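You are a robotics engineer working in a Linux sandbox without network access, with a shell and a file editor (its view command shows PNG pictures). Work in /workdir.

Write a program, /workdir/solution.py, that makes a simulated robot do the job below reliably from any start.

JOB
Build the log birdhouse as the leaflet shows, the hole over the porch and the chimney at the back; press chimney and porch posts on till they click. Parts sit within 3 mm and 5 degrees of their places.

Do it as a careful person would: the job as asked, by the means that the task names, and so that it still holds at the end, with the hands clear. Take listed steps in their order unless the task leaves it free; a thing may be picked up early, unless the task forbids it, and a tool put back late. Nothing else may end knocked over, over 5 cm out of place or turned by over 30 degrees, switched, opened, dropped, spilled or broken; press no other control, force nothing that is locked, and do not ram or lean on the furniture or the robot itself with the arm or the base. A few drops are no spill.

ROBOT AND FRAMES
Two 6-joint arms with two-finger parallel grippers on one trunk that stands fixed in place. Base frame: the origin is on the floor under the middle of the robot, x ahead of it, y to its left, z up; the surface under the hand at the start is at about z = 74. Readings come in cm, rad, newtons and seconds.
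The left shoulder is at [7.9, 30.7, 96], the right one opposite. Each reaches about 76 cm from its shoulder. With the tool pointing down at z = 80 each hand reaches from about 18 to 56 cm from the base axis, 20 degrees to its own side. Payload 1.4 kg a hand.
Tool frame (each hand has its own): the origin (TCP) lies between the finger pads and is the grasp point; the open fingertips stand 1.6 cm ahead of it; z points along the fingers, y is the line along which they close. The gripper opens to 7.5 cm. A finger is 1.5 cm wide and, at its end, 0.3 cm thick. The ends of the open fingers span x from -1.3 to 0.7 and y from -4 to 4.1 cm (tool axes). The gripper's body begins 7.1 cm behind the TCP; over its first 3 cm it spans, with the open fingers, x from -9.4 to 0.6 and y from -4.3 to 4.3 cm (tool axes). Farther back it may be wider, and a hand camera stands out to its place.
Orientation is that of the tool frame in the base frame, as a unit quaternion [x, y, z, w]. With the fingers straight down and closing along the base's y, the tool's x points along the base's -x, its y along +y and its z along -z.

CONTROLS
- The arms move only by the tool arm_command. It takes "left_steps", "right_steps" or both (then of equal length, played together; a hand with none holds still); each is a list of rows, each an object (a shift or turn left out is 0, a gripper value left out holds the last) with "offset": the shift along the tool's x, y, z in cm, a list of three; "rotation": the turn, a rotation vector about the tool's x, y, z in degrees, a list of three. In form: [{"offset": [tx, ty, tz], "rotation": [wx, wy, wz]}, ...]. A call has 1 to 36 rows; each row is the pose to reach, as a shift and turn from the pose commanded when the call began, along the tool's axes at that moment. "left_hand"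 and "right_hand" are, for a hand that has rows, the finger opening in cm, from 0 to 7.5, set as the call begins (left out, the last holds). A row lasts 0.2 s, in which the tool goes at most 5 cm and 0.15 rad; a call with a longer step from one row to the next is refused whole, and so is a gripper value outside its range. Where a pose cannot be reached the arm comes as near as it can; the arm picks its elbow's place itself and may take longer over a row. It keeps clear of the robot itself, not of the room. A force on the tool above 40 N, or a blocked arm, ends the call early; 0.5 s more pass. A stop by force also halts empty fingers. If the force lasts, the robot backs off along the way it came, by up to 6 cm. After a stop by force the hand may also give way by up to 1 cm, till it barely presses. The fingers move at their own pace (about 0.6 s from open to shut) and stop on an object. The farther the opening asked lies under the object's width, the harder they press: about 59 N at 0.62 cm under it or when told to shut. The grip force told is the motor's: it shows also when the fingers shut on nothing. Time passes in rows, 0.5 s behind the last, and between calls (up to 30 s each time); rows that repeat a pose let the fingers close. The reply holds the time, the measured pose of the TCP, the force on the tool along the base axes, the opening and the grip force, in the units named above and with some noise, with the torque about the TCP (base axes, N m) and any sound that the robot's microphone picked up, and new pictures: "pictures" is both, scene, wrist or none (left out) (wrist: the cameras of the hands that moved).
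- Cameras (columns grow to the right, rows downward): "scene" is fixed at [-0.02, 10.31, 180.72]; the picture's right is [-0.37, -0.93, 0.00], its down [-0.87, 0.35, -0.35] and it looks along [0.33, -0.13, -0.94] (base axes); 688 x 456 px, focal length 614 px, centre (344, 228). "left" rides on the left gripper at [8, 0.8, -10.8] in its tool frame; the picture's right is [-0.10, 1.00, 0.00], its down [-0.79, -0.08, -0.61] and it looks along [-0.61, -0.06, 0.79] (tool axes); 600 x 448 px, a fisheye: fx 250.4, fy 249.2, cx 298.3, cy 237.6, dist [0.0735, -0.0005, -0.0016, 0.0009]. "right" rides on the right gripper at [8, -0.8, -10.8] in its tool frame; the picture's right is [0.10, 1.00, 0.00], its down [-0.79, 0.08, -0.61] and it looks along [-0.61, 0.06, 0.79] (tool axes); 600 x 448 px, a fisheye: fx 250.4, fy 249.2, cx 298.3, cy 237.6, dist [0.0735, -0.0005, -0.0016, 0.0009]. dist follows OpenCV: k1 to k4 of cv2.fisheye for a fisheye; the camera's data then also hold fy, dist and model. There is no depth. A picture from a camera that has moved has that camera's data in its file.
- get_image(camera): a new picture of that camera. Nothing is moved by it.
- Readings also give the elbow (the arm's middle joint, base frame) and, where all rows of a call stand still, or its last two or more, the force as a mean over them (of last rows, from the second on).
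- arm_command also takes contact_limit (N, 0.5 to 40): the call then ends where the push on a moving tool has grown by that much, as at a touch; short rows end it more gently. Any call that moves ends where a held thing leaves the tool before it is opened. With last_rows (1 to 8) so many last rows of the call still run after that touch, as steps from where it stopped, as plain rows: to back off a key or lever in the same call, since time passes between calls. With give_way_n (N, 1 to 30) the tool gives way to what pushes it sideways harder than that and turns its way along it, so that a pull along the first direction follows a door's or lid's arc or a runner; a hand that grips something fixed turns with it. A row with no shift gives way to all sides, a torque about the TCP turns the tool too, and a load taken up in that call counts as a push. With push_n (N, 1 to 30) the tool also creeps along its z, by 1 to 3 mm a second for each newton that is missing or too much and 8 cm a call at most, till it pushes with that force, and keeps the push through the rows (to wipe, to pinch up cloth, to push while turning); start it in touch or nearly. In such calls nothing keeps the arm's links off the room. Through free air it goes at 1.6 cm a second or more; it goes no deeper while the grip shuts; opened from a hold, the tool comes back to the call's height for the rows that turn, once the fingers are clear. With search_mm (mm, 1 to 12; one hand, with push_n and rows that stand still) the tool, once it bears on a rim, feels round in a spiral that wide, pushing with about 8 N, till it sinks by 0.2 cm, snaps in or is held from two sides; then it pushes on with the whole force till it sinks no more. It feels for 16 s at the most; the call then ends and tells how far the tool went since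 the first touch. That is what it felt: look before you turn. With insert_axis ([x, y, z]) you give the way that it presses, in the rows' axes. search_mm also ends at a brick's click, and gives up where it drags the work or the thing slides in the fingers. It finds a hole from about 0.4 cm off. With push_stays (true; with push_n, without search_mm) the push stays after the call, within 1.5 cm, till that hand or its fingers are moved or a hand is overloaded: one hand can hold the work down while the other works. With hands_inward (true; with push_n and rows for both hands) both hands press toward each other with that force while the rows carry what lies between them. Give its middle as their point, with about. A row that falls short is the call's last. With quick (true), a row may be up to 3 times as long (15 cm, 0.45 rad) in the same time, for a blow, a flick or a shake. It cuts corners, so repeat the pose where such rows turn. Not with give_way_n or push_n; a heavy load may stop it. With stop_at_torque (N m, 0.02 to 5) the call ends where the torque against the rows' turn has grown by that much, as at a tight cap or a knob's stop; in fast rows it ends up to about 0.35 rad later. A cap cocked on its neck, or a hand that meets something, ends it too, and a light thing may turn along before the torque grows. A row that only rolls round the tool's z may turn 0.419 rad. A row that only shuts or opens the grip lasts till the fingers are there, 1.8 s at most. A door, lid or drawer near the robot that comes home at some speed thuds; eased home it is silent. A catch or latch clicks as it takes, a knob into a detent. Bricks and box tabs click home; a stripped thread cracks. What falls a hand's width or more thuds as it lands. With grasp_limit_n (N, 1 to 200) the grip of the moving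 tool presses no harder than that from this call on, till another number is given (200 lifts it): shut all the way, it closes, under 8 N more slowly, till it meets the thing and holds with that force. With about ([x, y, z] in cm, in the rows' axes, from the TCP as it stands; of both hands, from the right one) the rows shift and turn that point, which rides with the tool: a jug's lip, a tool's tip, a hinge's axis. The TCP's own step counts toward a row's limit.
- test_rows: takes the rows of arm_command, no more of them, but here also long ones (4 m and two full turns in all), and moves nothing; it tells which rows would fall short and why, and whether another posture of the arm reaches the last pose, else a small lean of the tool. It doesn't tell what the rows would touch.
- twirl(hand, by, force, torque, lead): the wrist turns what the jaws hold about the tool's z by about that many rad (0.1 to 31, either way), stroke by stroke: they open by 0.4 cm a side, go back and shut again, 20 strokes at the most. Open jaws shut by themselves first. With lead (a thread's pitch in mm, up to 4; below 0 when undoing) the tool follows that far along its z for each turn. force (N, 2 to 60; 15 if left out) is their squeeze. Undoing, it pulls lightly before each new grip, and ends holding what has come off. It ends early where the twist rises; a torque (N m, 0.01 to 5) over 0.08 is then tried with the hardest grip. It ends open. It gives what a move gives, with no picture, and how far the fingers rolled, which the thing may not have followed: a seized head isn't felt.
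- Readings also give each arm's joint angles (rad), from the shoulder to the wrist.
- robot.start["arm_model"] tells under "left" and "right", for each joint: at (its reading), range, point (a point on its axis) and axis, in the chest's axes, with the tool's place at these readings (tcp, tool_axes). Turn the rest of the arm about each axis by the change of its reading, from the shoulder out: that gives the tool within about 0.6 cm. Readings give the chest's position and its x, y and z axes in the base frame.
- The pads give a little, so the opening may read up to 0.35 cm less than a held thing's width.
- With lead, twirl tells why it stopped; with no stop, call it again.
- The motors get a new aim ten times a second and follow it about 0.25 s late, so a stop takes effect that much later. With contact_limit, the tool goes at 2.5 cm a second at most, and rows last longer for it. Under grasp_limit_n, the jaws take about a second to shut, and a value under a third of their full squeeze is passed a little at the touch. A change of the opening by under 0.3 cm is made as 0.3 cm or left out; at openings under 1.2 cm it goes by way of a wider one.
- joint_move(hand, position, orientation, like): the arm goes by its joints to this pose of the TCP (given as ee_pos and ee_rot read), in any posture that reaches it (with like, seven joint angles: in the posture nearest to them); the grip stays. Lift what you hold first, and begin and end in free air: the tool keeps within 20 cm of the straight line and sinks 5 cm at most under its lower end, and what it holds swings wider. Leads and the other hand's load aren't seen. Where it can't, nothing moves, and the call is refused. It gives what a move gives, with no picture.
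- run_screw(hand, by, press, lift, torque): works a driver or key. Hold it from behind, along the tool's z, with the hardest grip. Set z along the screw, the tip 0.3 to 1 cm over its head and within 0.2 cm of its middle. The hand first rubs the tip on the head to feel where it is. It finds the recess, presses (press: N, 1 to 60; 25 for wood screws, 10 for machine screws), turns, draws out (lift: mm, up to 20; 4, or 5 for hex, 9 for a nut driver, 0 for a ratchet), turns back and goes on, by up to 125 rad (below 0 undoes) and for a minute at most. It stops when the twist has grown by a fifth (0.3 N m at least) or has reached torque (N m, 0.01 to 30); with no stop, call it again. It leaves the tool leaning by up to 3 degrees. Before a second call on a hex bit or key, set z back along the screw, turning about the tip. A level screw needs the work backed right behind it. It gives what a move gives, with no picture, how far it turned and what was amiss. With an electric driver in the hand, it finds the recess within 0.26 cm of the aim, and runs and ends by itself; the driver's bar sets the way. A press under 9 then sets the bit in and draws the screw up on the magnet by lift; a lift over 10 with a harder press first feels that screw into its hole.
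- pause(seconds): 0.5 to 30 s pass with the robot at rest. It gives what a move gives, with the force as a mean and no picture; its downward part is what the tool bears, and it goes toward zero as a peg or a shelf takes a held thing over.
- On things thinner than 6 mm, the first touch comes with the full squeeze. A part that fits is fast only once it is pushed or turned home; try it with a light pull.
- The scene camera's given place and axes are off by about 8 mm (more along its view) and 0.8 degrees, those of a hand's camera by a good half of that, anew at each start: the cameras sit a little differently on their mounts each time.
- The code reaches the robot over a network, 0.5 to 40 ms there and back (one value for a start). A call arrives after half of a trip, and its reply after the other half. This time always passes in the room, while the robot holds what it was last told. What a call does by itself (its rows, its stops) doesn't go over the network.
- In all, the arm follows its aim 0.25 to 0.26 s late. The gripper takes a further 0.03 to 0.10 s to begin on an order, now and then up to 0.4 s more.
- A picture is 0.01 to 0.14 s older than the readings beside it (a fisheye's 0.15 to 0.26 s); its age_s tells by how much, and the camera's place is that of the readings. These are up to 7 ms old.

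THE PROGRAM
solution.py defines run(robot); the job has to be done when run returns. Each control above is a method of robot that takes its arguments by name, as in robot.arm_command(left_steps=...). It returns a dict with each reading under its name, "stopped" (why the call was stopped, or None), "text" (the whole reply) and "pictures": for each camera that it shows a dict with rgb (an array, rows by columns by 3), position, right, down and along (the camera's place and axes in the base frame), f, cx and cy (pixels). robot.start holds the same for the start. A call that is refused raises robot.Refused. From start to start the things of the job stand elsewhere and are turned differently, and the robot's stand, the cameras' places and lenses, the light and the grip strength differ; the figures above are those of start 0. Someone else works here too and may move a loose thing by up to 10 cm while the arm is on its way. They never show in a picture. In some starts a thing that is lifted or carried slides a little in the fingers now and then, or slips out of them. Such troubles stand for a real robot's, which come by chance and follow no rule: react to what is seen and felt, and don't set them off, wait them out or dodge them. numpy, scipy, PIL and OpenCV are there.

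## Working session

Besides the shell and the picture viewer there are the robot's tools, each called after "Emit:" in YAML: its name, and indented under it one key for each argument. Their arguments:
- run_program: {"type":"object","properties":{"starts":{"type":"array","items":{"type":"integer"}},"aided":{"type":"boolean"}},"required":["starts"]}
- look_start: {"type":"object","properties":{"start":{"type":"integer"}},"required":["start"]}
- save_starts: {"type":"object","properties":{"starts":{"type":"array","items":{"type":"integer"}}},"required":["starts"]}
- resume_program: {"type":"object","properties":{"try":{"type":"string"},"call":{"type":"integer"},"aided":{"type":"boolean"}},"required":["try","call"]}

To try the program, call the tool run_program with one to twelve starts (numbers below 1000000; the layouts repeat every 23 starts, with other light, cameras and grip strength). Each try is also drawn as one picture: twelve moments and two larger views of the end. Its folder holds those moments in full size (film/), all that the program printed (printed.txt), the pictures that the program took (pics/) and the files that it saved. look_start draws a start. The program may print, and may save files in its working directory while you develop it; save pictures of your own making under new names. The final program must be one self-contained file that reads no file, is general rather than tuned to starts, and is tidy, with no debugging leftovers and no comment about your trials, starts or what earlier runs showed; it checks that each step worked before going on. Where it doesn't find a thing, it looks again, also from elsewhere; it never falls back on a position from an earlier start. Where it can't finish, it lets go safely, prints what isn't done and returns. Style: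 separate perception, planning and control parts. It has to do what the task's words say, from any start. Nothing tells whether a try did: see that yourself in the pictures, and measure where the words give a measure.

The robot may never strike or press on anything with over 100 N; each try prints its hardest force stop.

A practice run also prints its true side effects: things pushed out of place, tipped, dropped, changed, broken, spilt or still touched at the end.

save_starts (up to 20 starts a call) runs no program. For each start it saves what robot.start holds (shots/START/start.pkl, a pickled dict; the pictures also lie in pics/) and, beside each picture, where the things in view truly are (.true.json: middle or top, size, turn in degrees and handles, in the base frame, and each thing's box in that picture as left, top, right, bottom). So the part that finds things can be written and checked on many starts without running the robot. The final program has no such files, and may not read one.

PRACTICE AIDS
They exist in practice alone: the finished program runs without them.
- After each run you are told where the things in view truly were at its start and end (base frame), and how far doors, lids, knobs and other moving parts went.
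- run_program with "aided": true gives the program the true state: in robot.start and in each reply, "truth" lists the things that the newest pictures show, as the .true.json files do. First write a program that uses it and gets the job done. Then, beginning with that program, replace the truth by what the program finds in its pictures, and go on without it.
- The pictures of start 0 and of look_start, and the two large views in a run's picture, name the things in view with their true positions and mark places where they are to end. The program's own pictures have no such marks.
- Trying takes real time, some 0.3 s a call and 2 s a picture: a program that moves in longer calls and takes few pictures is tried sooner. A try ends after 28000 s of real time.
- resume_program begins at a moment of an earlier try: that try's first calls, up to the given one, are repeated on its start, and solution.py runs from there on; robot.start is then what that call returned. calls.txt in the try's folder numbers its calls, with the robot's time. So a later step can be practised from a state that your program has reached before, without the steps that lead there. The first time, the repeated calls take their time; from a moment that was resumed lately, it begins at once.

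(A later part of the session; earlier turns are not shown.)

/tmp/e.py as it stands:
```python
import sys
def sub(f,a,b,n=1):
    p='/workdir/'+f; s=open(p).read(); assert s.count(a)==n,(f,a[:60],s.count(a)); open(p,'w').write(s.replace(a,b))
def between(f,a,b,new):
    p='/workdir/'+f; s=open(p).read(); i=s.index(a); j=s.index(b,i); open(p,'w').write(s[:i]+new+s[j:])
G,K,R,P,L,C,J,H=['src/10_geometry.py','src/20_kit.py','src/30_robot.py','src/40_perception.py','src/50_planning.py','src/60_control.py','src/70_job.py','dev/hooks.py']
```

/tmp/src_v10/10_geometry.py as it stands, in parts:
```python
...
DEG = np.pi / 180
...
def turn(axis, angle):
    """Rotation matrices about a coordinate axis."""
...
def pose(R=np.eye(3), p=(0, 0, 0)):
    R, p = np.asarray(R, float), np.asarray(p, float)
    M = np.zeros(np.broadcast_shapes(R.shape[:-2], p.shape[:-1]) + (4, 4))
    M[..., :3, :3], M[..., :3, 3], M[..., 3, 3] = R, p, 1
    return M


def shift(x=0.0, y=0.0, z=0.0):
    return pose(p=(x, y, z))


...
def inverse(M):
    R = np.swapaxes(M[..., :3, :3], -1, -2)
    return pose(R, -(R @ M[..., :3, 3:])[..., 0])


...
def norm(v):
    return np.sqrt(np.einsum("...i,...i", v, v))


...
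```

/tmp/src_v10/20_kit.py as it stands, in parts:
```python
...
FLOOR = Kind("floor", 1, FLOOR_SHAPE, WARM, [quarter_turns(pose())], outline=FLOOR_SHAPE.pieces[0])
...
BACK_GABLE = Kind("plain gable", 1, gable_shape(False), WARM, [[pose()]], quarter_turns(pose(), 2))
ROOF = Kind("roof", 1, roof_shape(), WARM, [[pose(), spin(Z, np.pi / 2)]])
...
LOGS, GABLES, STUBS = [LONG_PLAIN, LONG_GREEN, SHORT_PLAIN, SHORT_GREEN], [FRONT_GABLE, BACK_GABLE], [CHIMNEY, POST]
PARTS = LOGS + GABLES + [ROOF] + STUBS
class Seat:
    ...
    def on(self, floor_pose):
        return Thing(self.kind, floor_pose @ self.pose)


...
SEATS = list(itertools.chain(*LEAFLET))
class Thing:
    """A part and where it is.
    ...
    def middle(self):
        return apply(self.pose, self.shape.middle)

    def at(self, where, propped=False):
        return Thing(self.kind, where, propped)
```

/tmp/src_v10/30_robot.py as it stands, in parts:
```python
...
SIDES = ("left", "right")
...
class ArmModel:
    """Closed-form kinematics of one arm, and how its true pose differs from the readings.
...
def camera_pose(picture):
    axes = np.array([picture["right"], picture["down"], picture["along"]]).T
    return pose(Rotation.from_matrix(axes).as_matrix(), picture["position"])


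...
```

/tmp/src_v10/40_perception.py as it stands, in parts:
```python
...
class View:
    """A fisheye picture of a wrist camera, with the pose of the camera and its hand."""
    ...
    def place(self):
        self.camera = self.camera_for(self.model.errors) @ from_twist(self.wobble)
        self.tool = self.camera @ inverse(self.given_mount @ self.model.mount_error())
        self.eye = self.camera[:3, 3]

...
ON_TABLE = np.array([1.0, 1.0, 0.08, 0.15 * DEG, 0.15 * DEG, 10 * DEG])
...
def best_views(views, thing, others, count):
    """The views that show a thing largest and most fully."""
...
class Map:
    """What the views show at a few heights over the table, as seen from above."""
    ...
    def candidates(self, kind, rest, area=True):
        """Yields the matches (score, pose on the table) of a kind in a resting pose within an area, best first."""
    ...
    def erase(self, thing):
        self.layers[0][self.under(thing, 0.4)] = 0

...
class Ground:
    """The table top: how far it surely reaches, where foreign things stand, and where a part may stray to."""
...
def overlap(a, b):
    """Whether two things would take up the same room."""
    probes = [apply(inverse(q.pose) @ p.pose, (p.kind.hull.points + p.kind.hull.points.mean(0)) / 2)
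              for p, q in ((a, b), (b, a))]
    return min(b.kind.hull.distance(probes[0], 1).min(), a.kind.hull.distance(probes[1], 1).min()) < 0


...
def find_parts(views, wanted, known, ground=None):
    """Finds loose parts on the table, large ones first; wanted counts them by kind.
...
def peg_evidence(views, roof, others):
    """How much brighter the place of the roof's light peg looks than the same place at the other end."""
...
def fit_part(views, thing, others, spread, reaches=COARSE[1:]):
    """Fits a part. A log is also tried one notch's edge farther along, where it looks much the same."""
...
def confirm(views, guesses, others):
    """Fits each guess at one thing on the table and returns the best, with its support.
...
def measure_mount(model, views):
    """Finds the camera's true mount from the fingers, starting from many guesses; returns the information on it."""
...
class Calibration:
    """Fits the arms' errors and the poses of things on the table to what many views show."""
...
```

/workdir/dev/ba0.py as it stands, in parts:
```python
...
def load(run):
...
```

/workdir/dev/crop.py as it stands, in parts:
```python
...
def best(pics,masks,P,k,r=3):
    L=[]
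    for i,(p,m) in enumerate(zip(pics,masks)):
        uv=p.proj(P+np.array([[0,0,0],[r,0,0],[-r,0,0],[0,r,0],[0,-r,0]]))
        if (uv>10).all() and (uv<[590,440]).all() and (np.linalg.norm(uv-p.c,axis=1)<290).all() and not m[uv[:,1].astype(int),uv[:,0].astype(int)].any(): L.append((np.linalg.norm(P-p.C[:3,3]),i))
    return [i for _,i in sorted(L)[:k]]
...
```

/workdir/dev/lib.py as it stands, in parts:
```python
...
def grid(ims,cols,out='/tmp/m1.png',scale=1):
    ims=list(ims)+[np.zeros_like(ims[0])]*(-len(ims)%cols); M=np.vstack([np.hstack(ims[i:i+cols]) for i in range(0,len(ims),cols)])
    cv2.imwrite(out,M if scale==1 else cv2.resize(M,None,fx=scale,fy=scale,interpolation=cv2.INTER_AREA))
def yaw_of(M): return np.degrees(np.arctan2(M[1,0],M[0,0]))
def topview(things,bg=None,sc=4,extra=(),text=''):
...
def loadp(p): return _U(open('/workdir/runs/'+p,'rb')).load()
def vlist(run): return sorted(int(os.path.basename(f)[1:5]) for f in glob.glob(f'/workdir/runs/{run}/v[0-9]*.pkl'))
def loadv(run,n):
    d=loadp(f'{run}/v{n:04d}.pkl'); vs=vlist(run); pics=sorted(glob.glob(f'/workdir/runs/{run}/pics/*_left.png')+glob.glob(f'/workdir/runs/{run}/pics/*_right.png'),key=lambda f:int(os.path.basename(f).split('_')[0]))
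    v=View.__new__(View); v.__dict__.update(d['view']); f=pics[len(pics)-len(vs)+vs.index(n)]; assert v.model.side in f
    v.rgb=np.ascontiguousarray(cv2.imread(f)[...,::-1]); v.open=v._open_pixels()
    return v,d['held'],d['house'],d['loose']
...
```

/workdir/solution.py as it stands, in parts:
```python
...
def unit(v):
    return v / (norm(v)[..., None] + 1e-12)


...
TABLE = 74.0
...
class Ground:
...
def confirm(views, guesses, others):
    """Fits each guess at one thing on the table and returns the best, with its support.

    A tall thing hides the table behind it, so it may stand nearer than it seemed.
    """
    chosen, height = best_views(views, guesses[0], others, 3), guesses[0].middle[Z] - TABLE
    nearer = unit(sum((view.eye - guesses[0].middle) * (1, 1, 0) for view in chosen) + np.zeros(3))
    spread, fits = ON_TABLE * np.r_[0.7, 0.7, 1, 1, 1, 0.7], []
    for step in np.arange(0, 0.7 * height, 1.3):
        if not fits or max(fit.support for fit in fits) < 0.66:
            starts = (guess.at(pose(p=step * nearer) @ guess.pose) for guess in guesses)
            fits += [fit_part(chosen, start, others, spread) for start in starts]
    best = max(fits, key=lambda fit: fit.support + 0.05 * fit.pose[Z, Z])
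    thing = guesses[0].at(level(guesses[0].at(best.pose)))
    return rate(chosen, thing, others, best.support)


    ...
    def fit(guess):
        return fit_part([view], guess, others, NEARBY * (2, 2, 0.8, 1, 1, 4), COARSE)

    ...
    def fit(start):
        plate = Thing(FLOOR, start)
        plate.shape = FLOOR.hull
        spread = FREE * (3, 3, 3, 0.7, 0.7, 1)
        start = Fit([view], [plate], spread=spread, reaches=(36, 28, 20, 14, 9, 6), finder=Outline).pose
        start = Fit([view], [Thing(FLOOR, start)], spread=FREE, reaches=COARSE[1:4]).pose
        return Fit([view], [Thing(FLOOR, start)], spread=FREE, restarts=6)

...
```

```bash
cd /workdir && cat dev/lib.py; ls runs/048_start98/pics | grep png | sort -n | head -42 | tr '\n' ' '; sed -n 10,135p src/30_robot.py; sed -n 355,383p src/40_perception.py
```

```text
import glob,os,pickle,sys,time
for _f in sorted(glob.glob('/workdir/src/[0-9]*.py')): exec(compile(open(_f).read(),_f,'exec'),globals())
np.set_printoptions(precision=2,suppress=True,linewidth=170)
def draw(view,things,sc=2,col=(255,0,255),crop=None):
    im=cv2.resize(view.rgb[...,::-1],None,fx=sc,fy=sc,interpolation=cv2.INTER_CUBIC)
    for t in things:
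        e=Edges.of(view,[t],[o for o in things if o is not t])
        for u in view.project(apply(t.pose,e.points)): cv2.circle(im,tuple(int(round(x*16)) for x in (u+.5)*sc-.5),10,col,-1,cv2.LINE_AA,4)
    return im
def zoom(view,P,half,things=(),n=380,gamma=1):
    z=unit(P-view.eye); x=unit(np.cross(z,[0,0,1])); y=np.cross(z,x); d=norm(P-view.eye)
    g=(np.arange(n)+.5)/n*2*half-half; W=P+g[None,:,None]*x+g[:,None,None]*y; im=sample(np.ascontiguousarray(view.rgb[...,::-1]),view.project(W),cv2.INTER_CUBIC)
    if gamma!=1: im=((im/255.)**gamma*255).astype(np.uint8)
    for t in things:
        e=Edges.of(view,[t],[o for o in things if o is not t]); Q=apply(t.pose,e.points)-view.eye; Q=Q*(d/(Q@z))[:,None]
        for u in (np.c_[Q@x,Q@y]+half)/(2*half)*n-.5: cv2.circle(im,tuple(int(round(a*16)) for a in u),11,(255,0,255),-1,cv2.LINE_AA,4)
    return im
def grid(ims,cols,out='/tmp/m1.png',scale=1):
    ims=list(ims)+[np.zeros_like(ims[0])]*(-len(ims)%cols); M=np.vstack([np.hstack(ims[i:i+cols]) for i in range(0,len(ims),cols)])
    cv2.imwrite(out,M if scale==1 else cv2.resize(M,None,fx=scale,fy=scale,interpolation=cv2.INTER_AREA))
def yaw_of(M): return np.degrees(np.arctan2(M[1,0],M[0,0]))
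def topview(things,bg=None,sc=4,extra=(),text=''):
    lo=np.array([12,-64]); im=np.full((68*sc,124*sc,3),60,np.uint8) if bg is None else cv2.resize(bg,(124*sc,68*sc))[::-1,::-1].copy()
    def px(P): return np.c_[(60-P[:,1])*sc,(80-P[:,0])*sc].round().astype(np.int32)
    for t,f in [(t,1) for t in things]+[(t,0) for t in extra]:
        c={GREEN:(80,200,80),BRIGHT:(255,255,255)}.get(t.kind.colour,(80,80,220) if t.kind is CHIMNEY else (120,180,230))
        h=cv2.convexHull(px(apply(t.pose,t.shape.corners)))
        cv2.fillConvexPoly(im,h,c) if f else cv2.polylines(im,[h],True,(255,0,255),1)
        if t.kind is FLOOR:
            for u in px(apply(t.pose,np.array([(*p,0) for p in PORCH_PEGS]))): cv2.circle(im,tuple(int(x) for x in u),3,(0,0,0) if f else (255,0,255),-1)
    cv2.putText(im,text,(3,68*sc-5),0,.5,(0,255,255),1)
    return im
RUNS={int(r.split('start')[1]):r for r in ['010_start%d'%k for k in(0,1,2,3,5,10,13,20)]+['011_start%d'%k for k in(4,6,7,8,9,11,12,14)]}
_SHARED = {k.name: k for k in PARTS + [FLOOR]}; _SHARED.update({k.name + '.shape': k.shape for k in PARTS + [FLOOR]}); _SHARED.update({f'seat{i}': s for i, s in enumerate(SEATS)})
class _U(pickle.Unpickler):
    def find_class(self, m, n): return globals()[n] if n in globals() and not m.startswith('numpy') else super().find_class(m, n)
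    def persistent_load(self, n): return None if n == 'robot' else _SHARED[n]
Thing.propped=False
def loadp(p): return _U(open('/workdir/runs/'+p,'rb')).load()
def vlist(run): return sorted(int(os.path.basename(f)[1:5]) for f in glob.glob(f'/workdir/runs/{run}/v[0-9]*.pkl'))
def loadv(run,n):
    d=loadp(f'{run}/v{n:04d}.pkl'); vs=vlist(run); pics=sorted(glob.glob(f'/workdir/runs/{run}/pics/*_left.png')+glob.glob(f'/workdir/runs/{run}/pics/*_right.png'),key=lambda f:int(os.path.basename(f).split('_')[0]))
    v=View.__new__(View); v.__dict__.update(d['view']); f=pics[len(pics)-len(vs)+vs.index(n)]; assert v.model.side in f
    v.rgb=np.ascontiguousarray(cv2.imread(f)[...,::-1]); v.open=v._open_pixels()
    return v,d['held'],d['house'],d['loose']
def drawfit(fit,sc=2,extra=()):
    e=fit.edges[0]; view=e.view
    im=cv2.resize(view.rgb[...,::-1],None,fx=sc,fy=sc,interpolation=cv2.INTER_CUBIC)
    for f in (fit,*extra):
        e=f.edges[0]; e.search(f.relative(e),2); a=e.agreement(f.relative(e))
        for u,g in zip(view.project(apply(f.pose,e.points)),a): cv2.circle(im,tuple(int(round(x*16)) for x in (u+.5)*sc-.5),16,(255,255,0) if g>.5 else (255,0,255),-1,cv2.LINE_AA,4)
    return im
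def renew(house):
    f=house[0].at(level(house[0])); return [f]+[s.on(f.pose) for s in SEATS[:len(house)-1]]
000_left.png 000_right.png 000_scene.png 004_left.png 009_right.png 012_left.png 016_left.png 019_left.png 022_left.png 026_left.png 029_left.png 033_left.png 036_left.png 039_left.png 043_left.png 046_left.png 052_right.png 055_right.png 059_right.png 062_right.png 066_right.png 069_right.png 073_right.png 076_right.png 079_right.png 083_right.png 086_right.png 093_left.png 103_left.png 107_left.png 116_left.png 120_left.png 127_left.png 133_left.png 137_left.png 146_left.png 149_left.png 158_left.png 164_left.png 170_right.png 175_right.png 178_right.png def aim(place, yaw=0.0, pitch=0.0, lean=0.0):
    """Tool pose, angles in degrees. The camera looks toward yaw; pitch lowers it."""
    return pose(turn(Z, yaw * DEG) @ turn(X, lean * DEG) @ turn(Y, -pitch * DEG) @ POINTING_DOWN, place)


def read_pose(reply, side):
    return pose(Rotation.from_quat(reply[side + "_ee_rot"]).as_matrix(), reply[side + "_ee_pos"])


class ArmModel:
    """Closed-form kinematics of one arm, and how its true pose differs from the readings.

    Joints: swing, shoulder, elbow, wrist lean, side lean, roll. The errors are
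    joint offsets, the camera's mount, the base's place and tilt, and the
    joints' sag per N m; calibration fills them in.
    """

    OFFSETS, MOUNT, BASE, TILT, SAG = slice(0, 6), slice(6, 12), slice(12, 15), slice(15, 17), slice(17, 21)
    EXPECTED = np.r_[np.zeros(15), 0.0, -0.7, 0.0, 0.04, 0.58, 0.65] * DEG
    SPREAD = np.r_[[2 * DEG] * 6, 0.25, 0.25, 0.5, [0.4 * DEG] * 3, [0.5] * 3, [0.8 * DEG] * 2,
                   np.array([0.1, 0.1, 0.5, 0.5]) * DEG]
    MASSES = np.array([1.0, 1.0, 0.6, 0.7])
    SOFTNESS = np.array([0.15] * 3 + [3.1] * 3) * DEG       # how far each motor gives way, per N m

    def __init__(self, start, side):
        data, joints = start["arm_model"][side], [0, 1, 3, 4, 5, 6]
        chest = np.array(start["chest position"], float)
        points, axes = np.array(data["point"])[joints] + chest, np.array(data["axis"])[joints]
        tool = pose(Rotation.from_matrix(np.array(data["tool_axes"]).T).as_matrix(), data["tcp"] + chest)
        wrist = points[4] + axes[4] * ((points[5] - points[4]) @ axes[4])
        self.side, self.outward = side, 1 if side == "left" else -1
        self.base = np.r_[points[0, :2], points[1, 2]]
        self.links = np.r_[norm(points[1, :2] - points[0, :2]), norm(np.diff([*points[1:4], wrist], axis=0))]
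        self.wrist = apply(inverse(tool), wrist)
        angles = self.solve(tool)[0]
        sense = np.sign((self.chain(angles)[2] * axes).sum(1))
        travel = np.array(data["range"])[joints] - np.array(data["at"])[joints, None]
        self.lowest, self.highest = np.sort(angles[:, None] + sense[:, None] * travel, axis=1).T
        self.errors = self.EXPECTED.copy()
        self.given_mount = inverse(read_pose(start, side)) @ camera_pose(start["pictures"][side])

    def solve(self, tools):
        """Joint angles of tool poses, and how many cm the arm could still stretch."""
        offset, upper, fore, last = self.links
        R = tools[..., :3, :3]
        wrist = tools[..., :3, 3] + R @ self.wrist - self.base
        swing = np.arctan2(wrist[..., 1], wrist[..., 0])
        local = turn(Z, -swing) @ R @ POINTING_DOWN
        side = np.arcsin(np.clip(-local[..., 1, 2], -1, 1))
        lean = np.arctan2(-local[..., 0, 2], local[..., 2, 2])
        roll = np.arctan2(local[..., 1, 0], local[..., 1, 1])
        out, up = norm(wrist[..., :2]) - offset - last * np.sin(lean), wrist[..., 2] + last * np.cos(lean)
        span = np.hypot(out, up)
        bend = np.arccos(np.clip((span ** 2 - upper ** 2 - fore ** 2) / (2 * upper * fore), -1, 1))
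        rise = np.arctan2(up, out) + np.arctan2(fore * np.sin(bend), upper + fore * np.cos(bend))
        return np.stack([swing, rise, bend, lean - rise + bend, side, roll], -1), upper + fore - span

    def chain(self, angles):
        """Tool poses, and a point on and the direction of each joint's axis."""
        swing, rise, bend, tip, side, roll = np.moveaxis(np.asarray(angles, float), -1, 0)
        plane, lean = turn(Z, swing), tip + rise - bend
        points = [self.base + 0 * plane[..., X]]
        for length, slope in zip(self.links, (0 * rise, rise, rise - bend, lean - np.pi / 2)):
            step = np.cos(slope)[..., None] * plane[..., X] + np.sin(slope)[..., None] * plane[..., Z]
            points.append(points[-1] + length * step)
        leaned = plane @ turn(Y, -lean)
        R = leaned @ turn(X, side) @ turn(Z, roll) @ POINTING_DOWN
        axes = [plane[..., Z], -plane[..., Y], plane[..., Y], -plane[..., Y], leaned[..., X], -R[..., Z]]
        return pose(R, points[-1] - R @ self.wrist), np.stack(points + points[-1:], -2), np.stack(axes, -2)

    def link_balls(self, tools):
        """Centres and radii of balls that fill the forearm and the wrist, whose motor stands out to one side."""
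        _, points, axes = self.chain(self.solve(tools)[0])
        elbow, knuckle, wrist, out = *np.moveaxis(points, -2, 0)[2:5], axes[..., 4, :]
        centres = [wrist + 4 * out, wrist + 6.3 * out, (wrist + knuckle) / 2 + 3 * out]
        centres += [knuckle + share * (elbow - knuckle) for share in np.linspace(0, 1, 6)]
        return np.stack(centres, -2), np.array([4.4, 4.6, 4.1] + [5.0] * 6)

    def _deflection(self, angles, errors):
        tools, points, axes = self.chain(angles)
        centres = np.stack([points[..., 1:3, :].mean(-2), points[..., 2:4, :].mean(-2), points[..., 4, :],
                            apply(tools, np.array([self.wrist[0], 0, -10.0]))], -2)
        levers = centres[..., None, :, :] - points[..., 1:5, None, :]
        torques = (np.cross(levers, (0, 0, -0.0981)) * axes[..., 1:5, None, :]).sum(-1)
        deflection = np.zeros_like(angles) + errors[self.OFFSETS]
        deflection[..., 1:5] += (torques * np.triu(np.tile(self.MASSES, (4, 1)))).sum(-1) * errors[self.SAG]
        return deflection

    def _stand(self, errors):
        tilt = from_twist(np.r_[errors[self.BASE], errors[self.TILT], 0])
        return pose(p=self.base) @ tilt @ pose(p=-self.base)

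    def true_pose(self, read, errors=None):
        errors = self.errors if errors is None else errors
        angles = self.solve(read)[0]
        return self._stand(errors) @ self.chain(angles + self._deflection(angles, errors))[0]

    def angles_for(self, tools):
        """Joint angles to command for true tool poses, and the room left to their limits in rad."""
        true, stretch = self.solve(inverse(self._stand(self.errors)) @ tools)
        angles = true - self._deflection(true - self.errors[self.OFFSETS], self.errors)
        room = np.minimum(angles - self.lowest, self.highest - angles).min(-1)
        return angles, np.minimum(room, (stretch - 0.3) / 8)

    def pressing(self, angles, point, direction, forces):
        """Joint angles to command so that the soft arm keeps its posture and presses on a point."""
        _, points, axes = self.chain(angles)
        torques = (np.cross(point - points, direction) * axes).sum(1) / 100
        return angles + np.outer(forces, torques * (self.SOFTNESS + np.r_[0, self.errors[self.SAG], 0]))

    def mount_error(self, errors=None):
        return from_twist((self.errors if errors is None else errors)[self.MOUNT])

    def mount(self):
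        return self.given_mount @ self.mount_error()


def camera_pose(picture):
    axes = np.array([picture["right"], picture["down"], picture["along"]]).T
    return pose(Rotation.from_matrix(axes).as_matrix(), picture["position"])


# Finger outlines as (x, distance outward from the pad, z) in the tool frame.
FINGER_BACK = np.array([(0.57, 0.24, 1.6), (0.585, 0.755, -1.31), (0.61, 2.27, -5.0), (0.62, 2.35, -7.1)])
FINGER_SLANT = np.array([(-0.37, 0.0, 1.6), (-2.32, 0.035, -0.6), (-6.38, 0.35, -5.0), (-8.3, 0.5, -7.1)])
FINGER_END = np.array([(0.57, 0.0, 1.41), (0.57, 0.24, 1.41)])

def best_views(views, thing, others, count):
    """The views that show a thing largest and most fully."""
    probes = apply(thing.pose, thing.kind.hull.points[::3])
    probes += 0.15 * (thing.middle - probes)
    rated = []
    for view in views:
        shown = view.shows(probes)
        if shown.mean() > 0.3:
            shown[shown] = ~view.hidden(probes[shown], others)
            offset = view.eye - thing.middle
            rated.append((shown.mean() ** 2 * (0.3 + unit(offset)[Z]) / norm(offset) ** 2, view))
    return [view for merit, view in sorted(rated, key=lambda r: -r[0])[:count] if merit > 0]


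def seen_near(views, thing, others):
    return any(norm(view.eye - thing.middle) < 26 + thing.shape.radius for view in best_views(views, thing, others, 3))


def colour_share(views, thing, others=()):
    """How much of what the views show at a thing's place has its colour."""
    probes = apply(thing.pose, thing.kind.hull.points)
    probes += 0.3 * (probes.mean(0) - probes)
    values = [np.zeros(1)]
    for view in views:
        shown = probes[view.shows(probes)]
        values.append(view.colours_of(shown[~view.hidden(shown, others)])[:, thing.kind.colour])
    return np.concatenate(values).mean()
```

```bash
cd /workdir && cat > dev/replay.py <<'EOF'
# rebuild views and the first bearings of a final-build run from its pictures
from lib import *
import json
def pic(run,name):
    d=json.load(open(f'/workdir/runs/{run}/pics/{name}.json')); d['rgb']=np.ascontiguousarray(cv2.imread(f'/workdir/runs/{run}/pics/{name}.png')[...,::-1]); return d
def names(run,a,b): return [n for n in sorted((os.path.basename(f)[:-4] for f in glob.glob(f'/workdir/runs/{run}/pics/*t.png')),key=lambda n:int(n.split('_')[0])) if a<=int(n.split('_')[0])<=b]
def view_of(models,run,name,opening=7.5):
    side=name.split('_')[1]; m=models[SIDES.index(side)]; p=pic(run,name); r=camera_pose(p)@inverse(m.given_mount)
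    return View(m,{side+'_width':opening,side+'_ee_pos':r[:3,3],side+'_ee_rot':Rotation.from_matrix(r[:3,:3]).as_quat()},p)
def bearings(run,last):
    start=pickle.load(open(f'/workdir/shots/{run.split("start")[1]}/start.pkl','rb')); models=[ArmModel(start,s) for s in SIDES]; ns=names(run,1,last); info=[]
    for m in models:
        n=next(n for n in ns if m.side in n); info.append(measure_mount(m,[View(m,start,start['pictures'][m.side]),view_of(models,run,n,2.5)]))
    views=[view_of(models,run,n) for n in ns[2:]]
    floor=Calibration(models,info).run(views)
    found,doubt=find_parts(views,Counter(s.kind for s in SEATS),[floor])
    return models,floor,found,Ground(views,[floor]+found)
EOF
cat > /tmp/t.py <<'EOF'
from replay import *
run='048_start98'
models,floor,found,ground=bearings(run,86)
print(len(found),[(t.kind.name,t.middle.round(1)) for t in found if t.kind in [ROOF]+STUBS])
pickle.dump((models,floor.pose,[(t.kind.name,t.pose) for t in found],ground.__dict__),open('/tmp/b98.pkl','wb'))
bg=np.dstack([ground.stray_area*90,(ground.foreign<0)*255,(ground.foreign<0)*255]).astype(np.uint8)
F=pose(turn(Z,-52*DEG),(51.9,3.1,74))
cv2.imwrite('/tmp/m1.png',topview([],bg,sc=8,extra=[floor]+found+[Thing(FLOOR,F)]))
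EOF
time ./py /tmp/t.py
```

```text
20 [('porch post', array([63.3, 44.8, 74.8])), ('porch post', array([58.9, 53.8, 74.8])), ('chimney', array([58.1, 43.3, 75.2])), ('roof', array([ 59. , -18.7,  79.5]))]
real	0m40.710s
user	0m40.570s
sys	0m0.064s
```

View /tmp/m1.png

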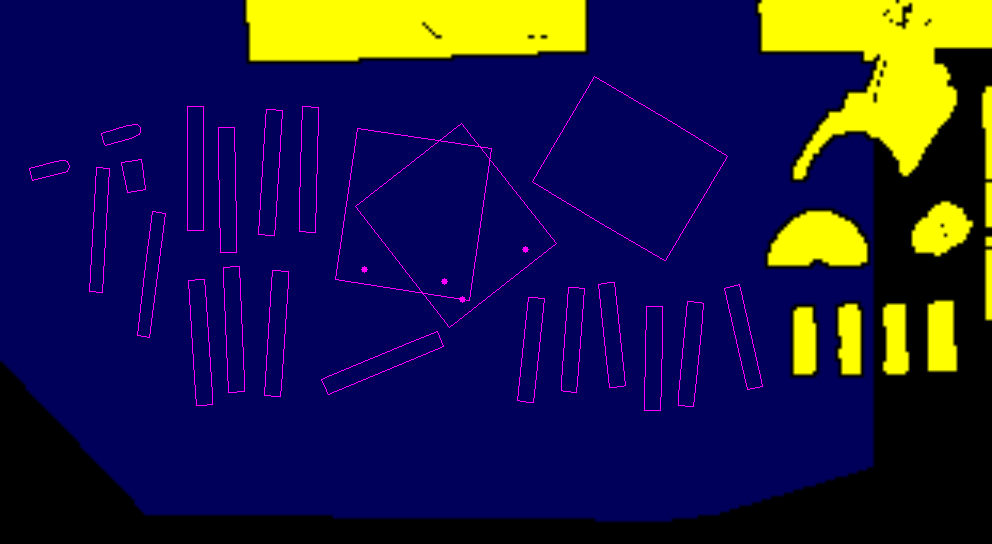

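```bash
cd /workdir && cat > /tmp/t.py <<'EOF'
from replay import *
import lib
run='048_start98'
models,fp,parts,gd=pickle.load(open('/tmp/b98.pkl','rb')); ground=Ground.__new__(Ground); ground.__dict__.update(gd)
K={k.name:k for k in PARTS}; loose=[Thing(K[n],p) for n,p in parts if K[n] in STUBS]
F=pose(turn(Z,-52*DEG),(51.9,3.1,74)); house=[Thing(FLOOR,F)]+[s.on(F) for s in SEATS[:16]]
known=house+loose
for a,b in ((690,693),(690,701),(706,769),(783,849)):
    views=[view_of(models,run,n) for n in names(run,a,b)]
    chart=Map(views,known)
    for t in known: chart.erase(t)
    print('==',a,b,len(views))
    for score,where in itertools.islice(chart.candidates(ROOF,ROOF.rests[0][0],ground.stray_area),3):
        g=[Thing(ROOF,where@r) for r in ROOF.rests[0]]; t=confirm(views,g,known)
        print(round(float(score),2),where[:2,3],round(yaw_of(where)),'->',t.middle,round(yaw_of(t.pose)),'sup',round(t.support,2),'free',not any(overlap(t,o) for o in known),'peg',round(peg_evidence(views,t,known),2))
    s,d=find_parts(views,Counter([ROOF]),known,ground); print([(t.middle,t.support) for t in s],[(t.middle,round(t.support,2)) for t in d])
    if a==690 and b==693: L=chart.layers
    if a==706: L2=chart.layers
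grid([cv2.resize((l[::-1,::-1][...,[0,1,4]]*255).astype(np.uint8),None,fx=1.6,fy=1.6) for l in L+L2],3)
EOF
time ./py /tmp/t.py
```

```text
== 690 693 2
0.68 [ 60.  -14.8] 114 -> [ 61.4  -14.54  79.5 ] -156 sup 0.26 free True peg 0.06
0.55 [20.4  3.6] 0 -> [17.69  3.85 79.5 ] -5 sup 0.21 free True peg 0.05
0.53 [ 68.  -10.4] 126 -> [ 67.66 -10.64  79.5 ] -156 sup 0.33 free True peg 0.0
[] [(array([ 67.66, -10.64,  79.5 ]), np.float64(0.33)), (array([ 61.4 , -14.54,  79.5 ]), np.float64(0.26)), (array([19.04, 13.35, 79.5 ]), np.float64(0.37)), (array([17.69,  3.85, 79.5 ]), np.float64(0.21)), (array([73.1 ,  0.05, 79.5 ]), np.float64(0.18)), (array([ 70.53, -39.76,  79.5 ]), 0), (array([ 18.4, -26. ,  79.5]), 0)]
== 690 701 4
0.67 [ 60.8 -15.2] 114 -> [ 62.15 -14.34  79.5 ] -157 sup 0.24 free True peg 0.09
0.51 [20.   3.6] 0 -> [17.14  3.38 79.5 ] -1 sup 0.3 free True peg 0.06
0.45 [ 70. -10.] 132 -> [ 68.81 -10.3   79.5 ] 133 sup 0.11 free True peg 0.3
[] [(array([ 62.15, -14.34,  79.5 ]), np.float64(0.24)), (array([17.14,  3.38, 79.5 ]), np.float64(0.3)), (array([ 33.8 , -49.13,  79.5 ]), np.float64(0.37)), (array([19.07, 13.38, 79.5 ]), np.float64(0.36)), (array([ 72.18, -40.84,  79.5 ]), np.float64(0.29)), (array([ 54.97, -41.11,  79.5 ]), np.float64(0.26)), (array([72.13,  4.27, 79.5 ]), np.float64(0.16)), (array([ 68.81, -10.3 ,  79.5 ]), np.float64(0.11))]
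== 706 769 21
0.7 [ 60.  -15.6] 108 -> [ 59.87 -15.79  79.5 ] -156 sup 0.23 free True peg -0.09
0.53 [71.6 20.4] 6 -> [70.93 18.94 79.5 ] 93 sup 0.12 free True peg -0.12
0.48 [ 68.4 -12. ] 132 -> [ 66.17 -13.03  79.5 ] -156 sup 0.38 free True peg 0.33
[] [(array([ 66.17, -13.03,  79.5 ]), np.float64(0.38)), (array([ 59.87, -15.79,  79.5 ]), np.float64(0.23)), (array([ 72.24, -41.24,  79.5 ]), np.float64(0.27)), (array([70.93, 18.94, 79.5 ]), np.float64(0.12)), (array([70.79,  1.7 , 79.5 ]), np.float64(0.15)), (array([72.36, 11.04, 79.5 ]), np.float64(0.13)), (array([ 60.15, -48.37,  79.5 ]), np.float64(0.19)), (array([ 43.07, -41.22,  79.5 ]), np.float64(0.11))]
== 783 849 22
0.67 [ 59.6 -16. ] 108 -> [ 58.9  -15.72  79.5 ] -156 sup 0.22 free True peg 0.01
0.54 [71.6 20.4] 6 -> [69.83 18.58 79.5 ] 92 sup 0.15 free True peg -0.1
0.48 [ 68.4 -12.8] 126 -> [ 66.48 -12.76  79.5 ] -156 sup 0.56 free True peg 0.39
[] [(array([ 66.48, -12.76,  79.5 ]), np.float64(0.56)), (array([ 58.9 , -15.72,  79.5 ]), np.float64(0.22)), (array([ 71.92, -49.62,  79.5 ]), np.float64(0.31)), (array([ 72.35, -40.02,  79.5 ]), np.float64(0.26)), (array([ 61.03, -48.94,  79.5 ]), np.float64(0.29)), (array([69.83, 18.58, 79.5 ]), np.float64(0.15)), (array([71.25, -2.31, 79.5 ]), np.float64(0.2)), (array([72.26, 10.92, 79.5 ]), np.float64(0.13)), (array([ 42.83, -42.36,  79.5 ]), np.float64(0.13))]
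real	0m44.149s
user	0m43.908s
sys	0m0.148s
```

View /tmp/m1.png

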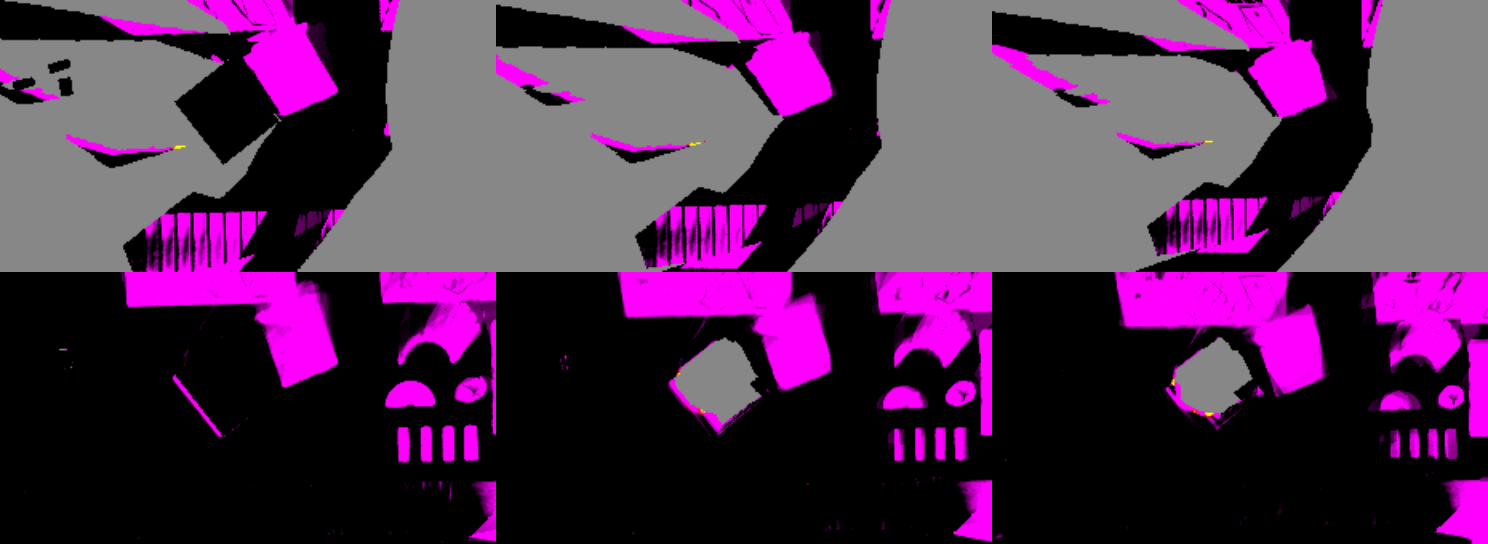

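```bash
cd /workdir && sed -n 215,292p src/40_perception.py && cat > /tmp/t.py <<'EOF'
from replay import *
import lib
run='048_start98'
models,fp,parts,gd=pickle.load(open('/tmp/b98.pkl','rb')); ground=Ground.__new__(Ground); ground.__dict__.update(gd)
K={k.name:k for k in PARTS}; loose=[Thing(K[n],p) for n,p in parts if K[n] in STUBS]
F=pose(turn(Z,-52*DEG),(51.9,3.1,74)); house=[Thing(FLOOR,F)]+[s.on(F) for s in SEATS[:16]]
known=house+loose
for a,b in ((690,693),(706,769)):
    views=[view_of(models,run,n) for n in names(run,a,b)]
    g=Thing(ROOF,pose(turn(Z,-156*DEG),(63.5,-13.5,74))); ch=best_views(views,g,known,3); t0=time.time(); best=None
    for y in np.arange(-3,3.1,1.5):
        row=[]
        for x in np.arange(-5,5.1,1):
            f=fit_part(ch,g.at(g.pose@shift(x,y)),known,ON_TABLE*np.r_[0.7,0.7,1,1,1,0.7]); row.append(f.support)
            if best is None or f.support>best.support: best=f
        print(y,np.array(row))
    print(best.pose[:3,3],yaw_of(best.pose),best.support,(time.time()-t0)/55)
EOF
time ./py /tmp/t.py
```

```text
COARSE, MEDIUM, FINE = (10, 7, 5, 3, 2, 2), (5, 3, 2, 2), (3, 2, 2)
ON_TABLE = np.array([1.0, 1.0, 0.08, 0.15 * DEG, 0.15 * DEG, 10 * DEG])
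FREE = np.array([1.0, 1.0, 1.0, 3 * DEG, 3 * DEG, 5 * DEG])
PROPPED = np.array([1.2, 1.2, 0.8, 6 * DEG, 6 * DEG, 8 * DEG])
NEARBY = np.array([0.3, 0.3, 0.2, 0.4 * DEG, 0.4 * DEG, 1 * DEG])
PLAY = np.array([0.07, 0.07, 0.04, 0.12 * DEG, 0.12 * DEG, 0.3 * DEG])
IN_HAND = np.array([0.25, 0.05, 0.25, 0.7 * DEG, 2 * DEG, 0.7 * DEG])
SLID = np.array([0.9, 0.07, 0.6, 1 * DEG, 12 * DEG, 1 * DEG])
WOBBLE = np.array([0.04] * 3 + [0.07 * DEG] * 3)


class Fit:
    """Moves a body from its given pose till its edges lie on those of the views.

    The spread tells how far it may be off, along and about the axes of a frame.
    The support is the share of its expected edges that the pictures confirm.
    While that is poor, the fit starts again from other poses.
    """

    def __init__(self, views, body, others=(), spread=ON_TABLE, reaches=MEDIUM, frame=None, restarts=0,
                 enough=0.82, finder=Edges):
        self.start = body[0].pose
        into_axes = adjoint(inverse(pose(p=self.start[:3, 3]) if frame is None else frame) @ self.start)
        self.prior = into_axes.T / spread ** 2 @ into_axes
        self.edges = [e for e in (finder.of(view, body, others) for view in views) if len(e.points) >= 8]
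        self.count = sum(len(edges.points) for edges in self.edges)
        best = self._descend(self.start, reaches)
        if restarts and self.edges:
            best = self._descend(self._improve(best, restarts, enough)[1], (2,))
        self.support, self.pose = best

    def _improve(self, best, restarts, enough):
        """Tries steps that move the edges by a few pixels, and now and then a fresh start."""
        jacobian = np.vstack([edges.jacobian(self.relative(edges)) for edges in self.edges])
        visible = jacobian.T @ jacobian / len(jacobian)
        near, far = (np.linalg.cholesky(np.linalg.inv(m)) for m in (2 * self.prior + visible / 6, 1.5 * self.prior))
        for number, kick in enumerate(np.random.default_rng(0).normal(size=(restarts, 6))):
            if best[0] > enough:
                break
            if number % 3 == 2:
                result = self._descend(self.start @ from_twist(far @ kick), COARSE)
            else:
                result = self._descend(best[1] @ from_twist(near @ kick), MEDIUM)
            best = max(best, result, key=self._merit)
        return best

    def _merit(self, result):
        support, where = result
        offset = to_twist(inverse(self.start) @ where)
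        return support - 0.03 * np.log1p(offset @ self.prior @ offset / 4)

    def _descend(self, start, reaches):
        self.pose = start
        for reach in reaches:
            for edges in self.edges:
                edges.search(self.relative(edges), reach)
            for _ in range(2):
                stiffness, pull = self.prior, -self.prior @ to_twist(inverse(self.start) @ self.pose)
                for edges in self.edges:
                    matrix, vector = self._equations(edges, 0.4 * reach, shaky=len(self.edges) > 1)
                    stiffness, pull = stiffness + matrix, pull + vector
                self.pose = self.pose @ from_twist(np.linalg.solve(stiffness, pull))
        confirmed = sum(edges.weights @ edges.agreement(self.relative(edges)) for edges in self.edges)
        return confirmed / (sum(edges.weights.sum() for edges in self.edges) + 5), self.pose

    def relative(self, edges):
        return inverse(edges.view.camera) @ self.pose

    def _equations(self, edges, tolerance, shaky):
        matrix, vector = edges.equations(self.relative(edges), tolerance)
        if not shaky:
            return matrix, vector
        carry = adjoint(inverse(self.relative(edges)))
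        soften = np.linalg.inv(np.eye(6) + matrix @ (carry * WOBBLE ** 2) @ carry.T)
        return soften @ matrix, soften @ vector

-3.0 [0.25 0.25 0.34 0.35 0.34 0.42 0.41 0.4  0.17 0.17 0.18]
-1.5 [0.34 0.34 0.52 0.49 0.41 0.45 0.45 0.44 0.2  0.15 0.18]
0.0 [0.26 0.32 0.52 0.49 0.48 0.87 0.86 0.86 0.85 0.27 0.23]
1.5 [0.29 0.3  0.39 0.42 0.41 0.41 0.86 0.86 0.85 0.21 0.2 ]
3.0 [0.22 0.22 0.33 0.31 0.31 0.35 0.35 0.35 0.34 0.1  0.16]
[ 62.73 -13.76  74.04] -156.16157389697247 0.8699372799762795 0.0767676440152255
-3.0 [0.25 0.39 0.39 0.38 0.37 0.5  0.51 0.49 0.17 0.17 0.11]
-1.5 [0.29 0.37 0.4  0.43 0.39 0.53 0.54 0.49 0.21 0.14 0.15]
0.0 [0.35 0.5  0.5  0.49 0.48 0.75 0.75 0.74 0.74 0.28 0.17]
1.5 [0.36 0.49 0.46 0.45 0.48 0.74 0.74 0.73 0.34 0.21 0.15]
3.0 [0.31 0.45 0.44 0.37 0.4  0.48 0.5  0.46 0.21 0.16 0.1 ]
[ 63.05 -14.03  74.07] -155.96277529979508 0.75286018967103 0.11002420078624378
real	0m11.099s
user	0m11.043s
sys	0m0.052s
```

```bash
cd /workdir && cp solution.py /tmp/solution_final_v1.py && cp -r src /tmp/src_v11 && cat > /tmp/p.py <<'EOF'
from e import *
sub(P, '''    A tall thing hides the table behind it, so it may stand nearer than it seemed.
    """
    chosen, height = best_views(views, guesses[0], others, 3), guesses[0].middle[Z] - TABLE
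    nearer = unit(sum((view.eye - guesses[0].middle) * (1, 1, 0) for view in chosen) + np.zeros(3))
    spread, fits = ON_TABLE * np.r_[0.7, 0.7, 1, 1, 1, 0.7], []
    for step in np.arange(0, 0.7 * height, 1.3):
        if not fits or max(fit.support for fit in fits) < 0.66:
            starts = (guess.at(pose(p=step * nearer) @ guess.pose) for guess in guesses)
''', '''    A tall thing hides the table behind it, so it may stand nearer than it seemed, or merge with what stands there.
    """
    chosen, height = best_views(views, guesses[0], others, 3), guesses[0].middle[Z] - TABLE
    nearer = unit(sum((view.eye - guesses[0].middle) * (1, 1, 0) for view in chosen) + np.zeros(3))
    offsets = [step * nearer for step in np.arange(0, 0.7 * height, 1.3)]
    offsets += [radius * turn(Z, angle) @ nearer for radius in np.arange(2, 0.8 * height, 2)
                for angle in np.linspace(0, 2 * np.pi, int(3 * radius), endpoint=False)[1:]]
    spread, fits = ON_TABLE * np.r_[0.7, 0.7, 1, 1, 1, 0.7], []
    for offset in offsets:
        if not fits or max(fit.support for fit in fits) < 0.66:
            starts = (guess.at(pose(p=offset) @ guess.pose) for guess in guesses)
''')
EOF
cd /tmp && python3 p.py && cd /workdir && cat > /tmp/t.py <<'EOF'
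from replay import *
run='048_start98'
models,fp,parts,gd=pickle.load(open('/tmp/b98.pkl','rb')); ground=Ground.__new__(Ground); ground.__dict__.update(gd)
K={k.name:k for k in PARTS}; loose=[Thing(K[n],p) for n,p in parts if K[n] in STUBS]
F=pose(turn(Z,-52*DEG),(51.9,3.1,74)); house=[Thing(FLOOR,F)]+[s.on(F) for s in SEATS[:16]]
known=house+loose
for a,b in ((690,693),(690,701),(706,769),(783,849)):
    views=[view_of(models,run,n) for n in names(run,a,b)]; t0=time.time()
    s,d=find_parts(views,Counter([ROOF]),known,ground); print(a,b,[(t.middle,round(yaw_of(t.pose)),t.support) for t in s],[round(float(t.support),2) for t in d],round(time.time()-t0))
EOF
./py /tmp/t.py; nproc; grep -H "TROUBLE Lost.*\(roof\|gable\)" runs/*/log.txt | sed 's/runs.//; s/.log.txt:/ /; s/TROUBLE Lost//' | cut -c1-90
```

```text
690 693 [(array([ 62.72, -13.77,  79.5 ]), -156, np.float64(0.8588067534035644))] [] 1
690 701 [(array([ 62.63, -14.13,  79.5 ]), -156, np.float64(0.7701063596755453))] [] 22
706 769 [(array([ 62.95, -13.8 ,  79.5 ]), -156, np.float64(0.8036765966203008))] [] 3
783 849 [(array([ 63.17, -14.09,  79.5 ]), -156, np.float64(0.8880745835727094))] [] 3
2
024_start11 [514 779s]  a roof is not where it was
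024_start8 [826 1372s]  a gable with a hole is not where it was
026_start16 [620 943s]  the roof did not stay where it was put
027_start21 [85 118s]  a roof is not where it was
027_start21 [570 834s]  a roof is not where it was
027_start8 [610 926s]  the roof did not stay where it was put
029_start28 [87 124s]  a gable with a hole is not where it was
029_start28 [93 129s]  a plain gable is not where it was
039_start66 [673 974s]  a roof is not where it was
039_start66 [697 1012s]  the roof did not stay where it was put
039_start67 [87 123s]  a roof is not where it was
040_start71 [598 874s]  a roof is not where it was
```

```bash
cd /workdir && cat > /tmp/t.py <<'EOF'
from lib import *
runs=sorted(os.path.basename(r) for r in glob.glob('/workdir/runs/04[036]_start*'))[int(sys.argv[1])::2][:7]
for run in runs:
    ck=sorted(glob.glob(f'/workdir/runs/{run}/ck*.pkl'))[0]; b,n=loadp(run+'/'+os.path.basename(ck))
    views=[loadv(run,k)[0] for k in vlist(run) if k<=n][2:]
    ms={m.side:m for m in b.models}
    for v in views: v.model=ms[v.model.side]; v.place()
    things=b.house+b.loose; out=[]; t0=time.time()
    for kind in (ROOF,BACK_GABLE):
        s,d=find_parts(views,Counter([kind]),things,b.ground)
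        out.append(f'false {kind.name}: {len(s)} max {max([t.support for t in s+d],default=0):.2f}')
    for t in things:
        if t.kind in GABLES+[ROOF]:
            s,d=find_parts(views,Counter([t.kind]),[o for o in things if o is not t],b.ground)
            out.append(f'{t.kind.name[:5]} {len(s)} '+(f'{norm(s[0].middle-t.middle):.1f} s{s[0].support:.2f}' if s else f'd{norm(d[0].middle-t.middle):.1f} s{d[0].support:.2f}' if d else ''))
    print(run,' | '.join(out),round(time.time()-t0),flush=True)
EOF
(./py /tmp/t.py 0 > /tmp/o0.txt 2>&1 & ./py /tmp/t.py 1 > /tmp/o1.txt 2>&1; wait); cat /tmp/o0.txt /tmp/o1.txt
```

```text
Still running in the background as job /tmp/bash_jobs.1000/0104db95e888 (pid 21150).
```

```bash
cat /tmp/o0.txt /tmp/o1.txt
```

```text
040_start70 false roof: 0 max 0.51 | false plain gable: 0 max 0.49 | roof 1 0.0 s0.81 | gable 1 0.1 s0.84 | plain 1 0.0 s0.87 45
040_start72 false roof: 0 max 0.35 | false plain gable: 0 max 0.45 | gable 1 0.0 s0.81 | plain 1 0.0 s0.95 | roof 1 0.2 s0.80 93
040_start74 false roof: 0 max 0.52 | false plain gable: 0 max 0.48 | roof 1 0.0 s0.86 | gable 1 0.3 s0.85 | plain 0 d0.3 s0.65 56
043_start76 false roof: 0 max 0.43 | false plain gable: 0 max 0.47 | roof 1 0.1 s0.82 | plain 1 0.1 s0.87 | gable 1 0.1 s0.83 51
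043_start78 false roof: 0 max 0.51 | false plain gable: 0 max 0.46 | gable 1 0.1 s0.94 | plain 1 0.0 s0.94 | roof 1 0.0 s0.77 101
043_start80 false roof: 0 max 0.49 | false plain gable: 0 max 0.45 | gable 1 0.0 s0.86 | plain 1 0.0 s0.89 | roof 1 0.1 s0.75 95
046_start82 false roof: 0 max 0.36 | false plain gable: 0 max 0.44 | gable 1 0.1 s0.89 | plain 1 0.0 s0.91 | roof 1 0.1 s0.69 119
040_start71 false roof: 0 max 0.49 | false plain gable: 0 max 0.48 | plain 1 0.1 s0.82 | gable 1 0.1 s0.81 | roof 1 0.0 s0.71 92
040_start73 false roof: 0 max 0.49 | false plain gable: 0 max 0.45 | roof 1 0.1 s0.89 | gable 1 0.0 s0.89 | plain 1 0.1 s0.90 51
040_start75 false roof: 0 max 0.51 | false plain gable: 0 max 0.37 | gable 1 0.0 s0.80 | plain 1 0.1 s0.92 | roof 1 0.1 s0.75 101
043_start77 false roof: 0 max 0.34 | false plain gable: 0 max 0.46 | roof 1 0.6 s0.84 | gable 1 0.1 s0.84 | plain 1 0.2 s0.89 57
043_start79 false roof: 0 max 0.45 | false plain gable: 0 max 0.45 | roof 1 0.1 s0.84 | plain 1 0.0 s0.95 | gable 1 0.0 s0.86 60
043_start81 false roof: 0 max 0.50 | false plain gable: 0 max 0.46 | gable 1 0.0 s0.85 | plain 1 0.0 s0.83 | roof 1 0.0 s0.80 113
046_start83 false roof: 0 max 0.45 | false plain gable: 0 max 0.43 | plain 0 d0.1 s0.65 | gable 1 0.0 s0.92 | roof 1 0.0 s0.74 148
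```

```bash
cd /workdir && awk '$2>715 && $2<860' runs/048_start98/calls.txt | awk '{printf "%s:%s:%s ", $1,int($2),substr($4,1,1)}'; echo; ls runs/048_start98/pics | grep png | sort -n | awk -F_ '$1>=540 && $1<=660' | tr '\n' ' '
cat > /tmp/t.py <<'EOF'
from replay import *
run='048_start98'; ims=[]
for n in names(run,560,656)[:28]:
    im=cv2.imread(f'/workdir/runs/{run}/pics/{n}.png')[90:330,150:450].copy(); cv2.putText(im,n,(2,12),0,.5,(0,255,255),1); ims.append(im)
grid(ims,6)
EOF
./py /tmp/t.py
```

```text
468:715:a 469:716:a 470:717:t 471:720:a 472:720:g 473:722:a 474:724:a 475:724:g 476:726:a 477:727:a 478:727:a 479:728:a 480:729:a 481:730:a 482:732:a 483:732:g 484:733:a 485:738:a 486:739:a 487:741:a 488:741:g 489:742:t 490:747:a 491:747:g 492:749:a 493:750:a 494:751:a 495:752:a 496:754:a 497:754:t 498:759:a 499:759:g 500:761:a 501:762:a 502:762:g 503:764:a 504:766:a 505:766:g 506:769:a 507:769:g 508:771:a 509:772:a 510:772:g 511:773:a 512:774:a 513:774:g 514:776:a 515:777:a 516:777:a 517:778:a 518:779:a 519:780:a 520:782:a 521:782:g 522:785:a 523:785:g 524:787:a 525:787:a 526:788:g 527:789:a 528:790:a 529:791:a 530:792:a 531:792:a 532:793:a 533:795:a 534:795:g 535:798:a 536:798:g 537:800:a 538:801:a 539:801:g 540:803:a 541:804:a 542:805:a 543:806:a 544:807:a 545:808:a 546:810:a 547:810:g 548:813:a 549:813:g 550:814:a 551:815:a 552:815:g 553:817:a 554:818:a 555:819:a 556:820:a 557:821:a 558:822:a 559:824:a 560:824:g 561:827:a 562:828:a 563:829:a 564:829:g 565:829:t 566:832:a 567:832:g 568:834:a 569:836:a 570:837:a 571:839:a 572:839:g 573:839:t 574:841:a 575:841:g 576:842:a 577:843:a 578:845:a 579:846:a 580:848:a 581:848:t 582:850:a 583:850:g 584:852:a 585:853:a 586:853:g 587:855:a 588:856:a 589:856:g 590:857:a 591:858:a 592:858:g 
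544_left.png 547_left.png 550_left.png 552_left.png 555_left.png 558_left.png 566_left.png 568_left.png 571_left.png 580_left.png 582_left.png 585_left.png 593_left.png 595_left.png 598_left.png 606_left.png 610_left.png 613_left.png 619_left.png 622_left.png 630_left.png 633_left.png 636_left.png 639_left.png 649_left.png 653_left.png 656_left.png 
```

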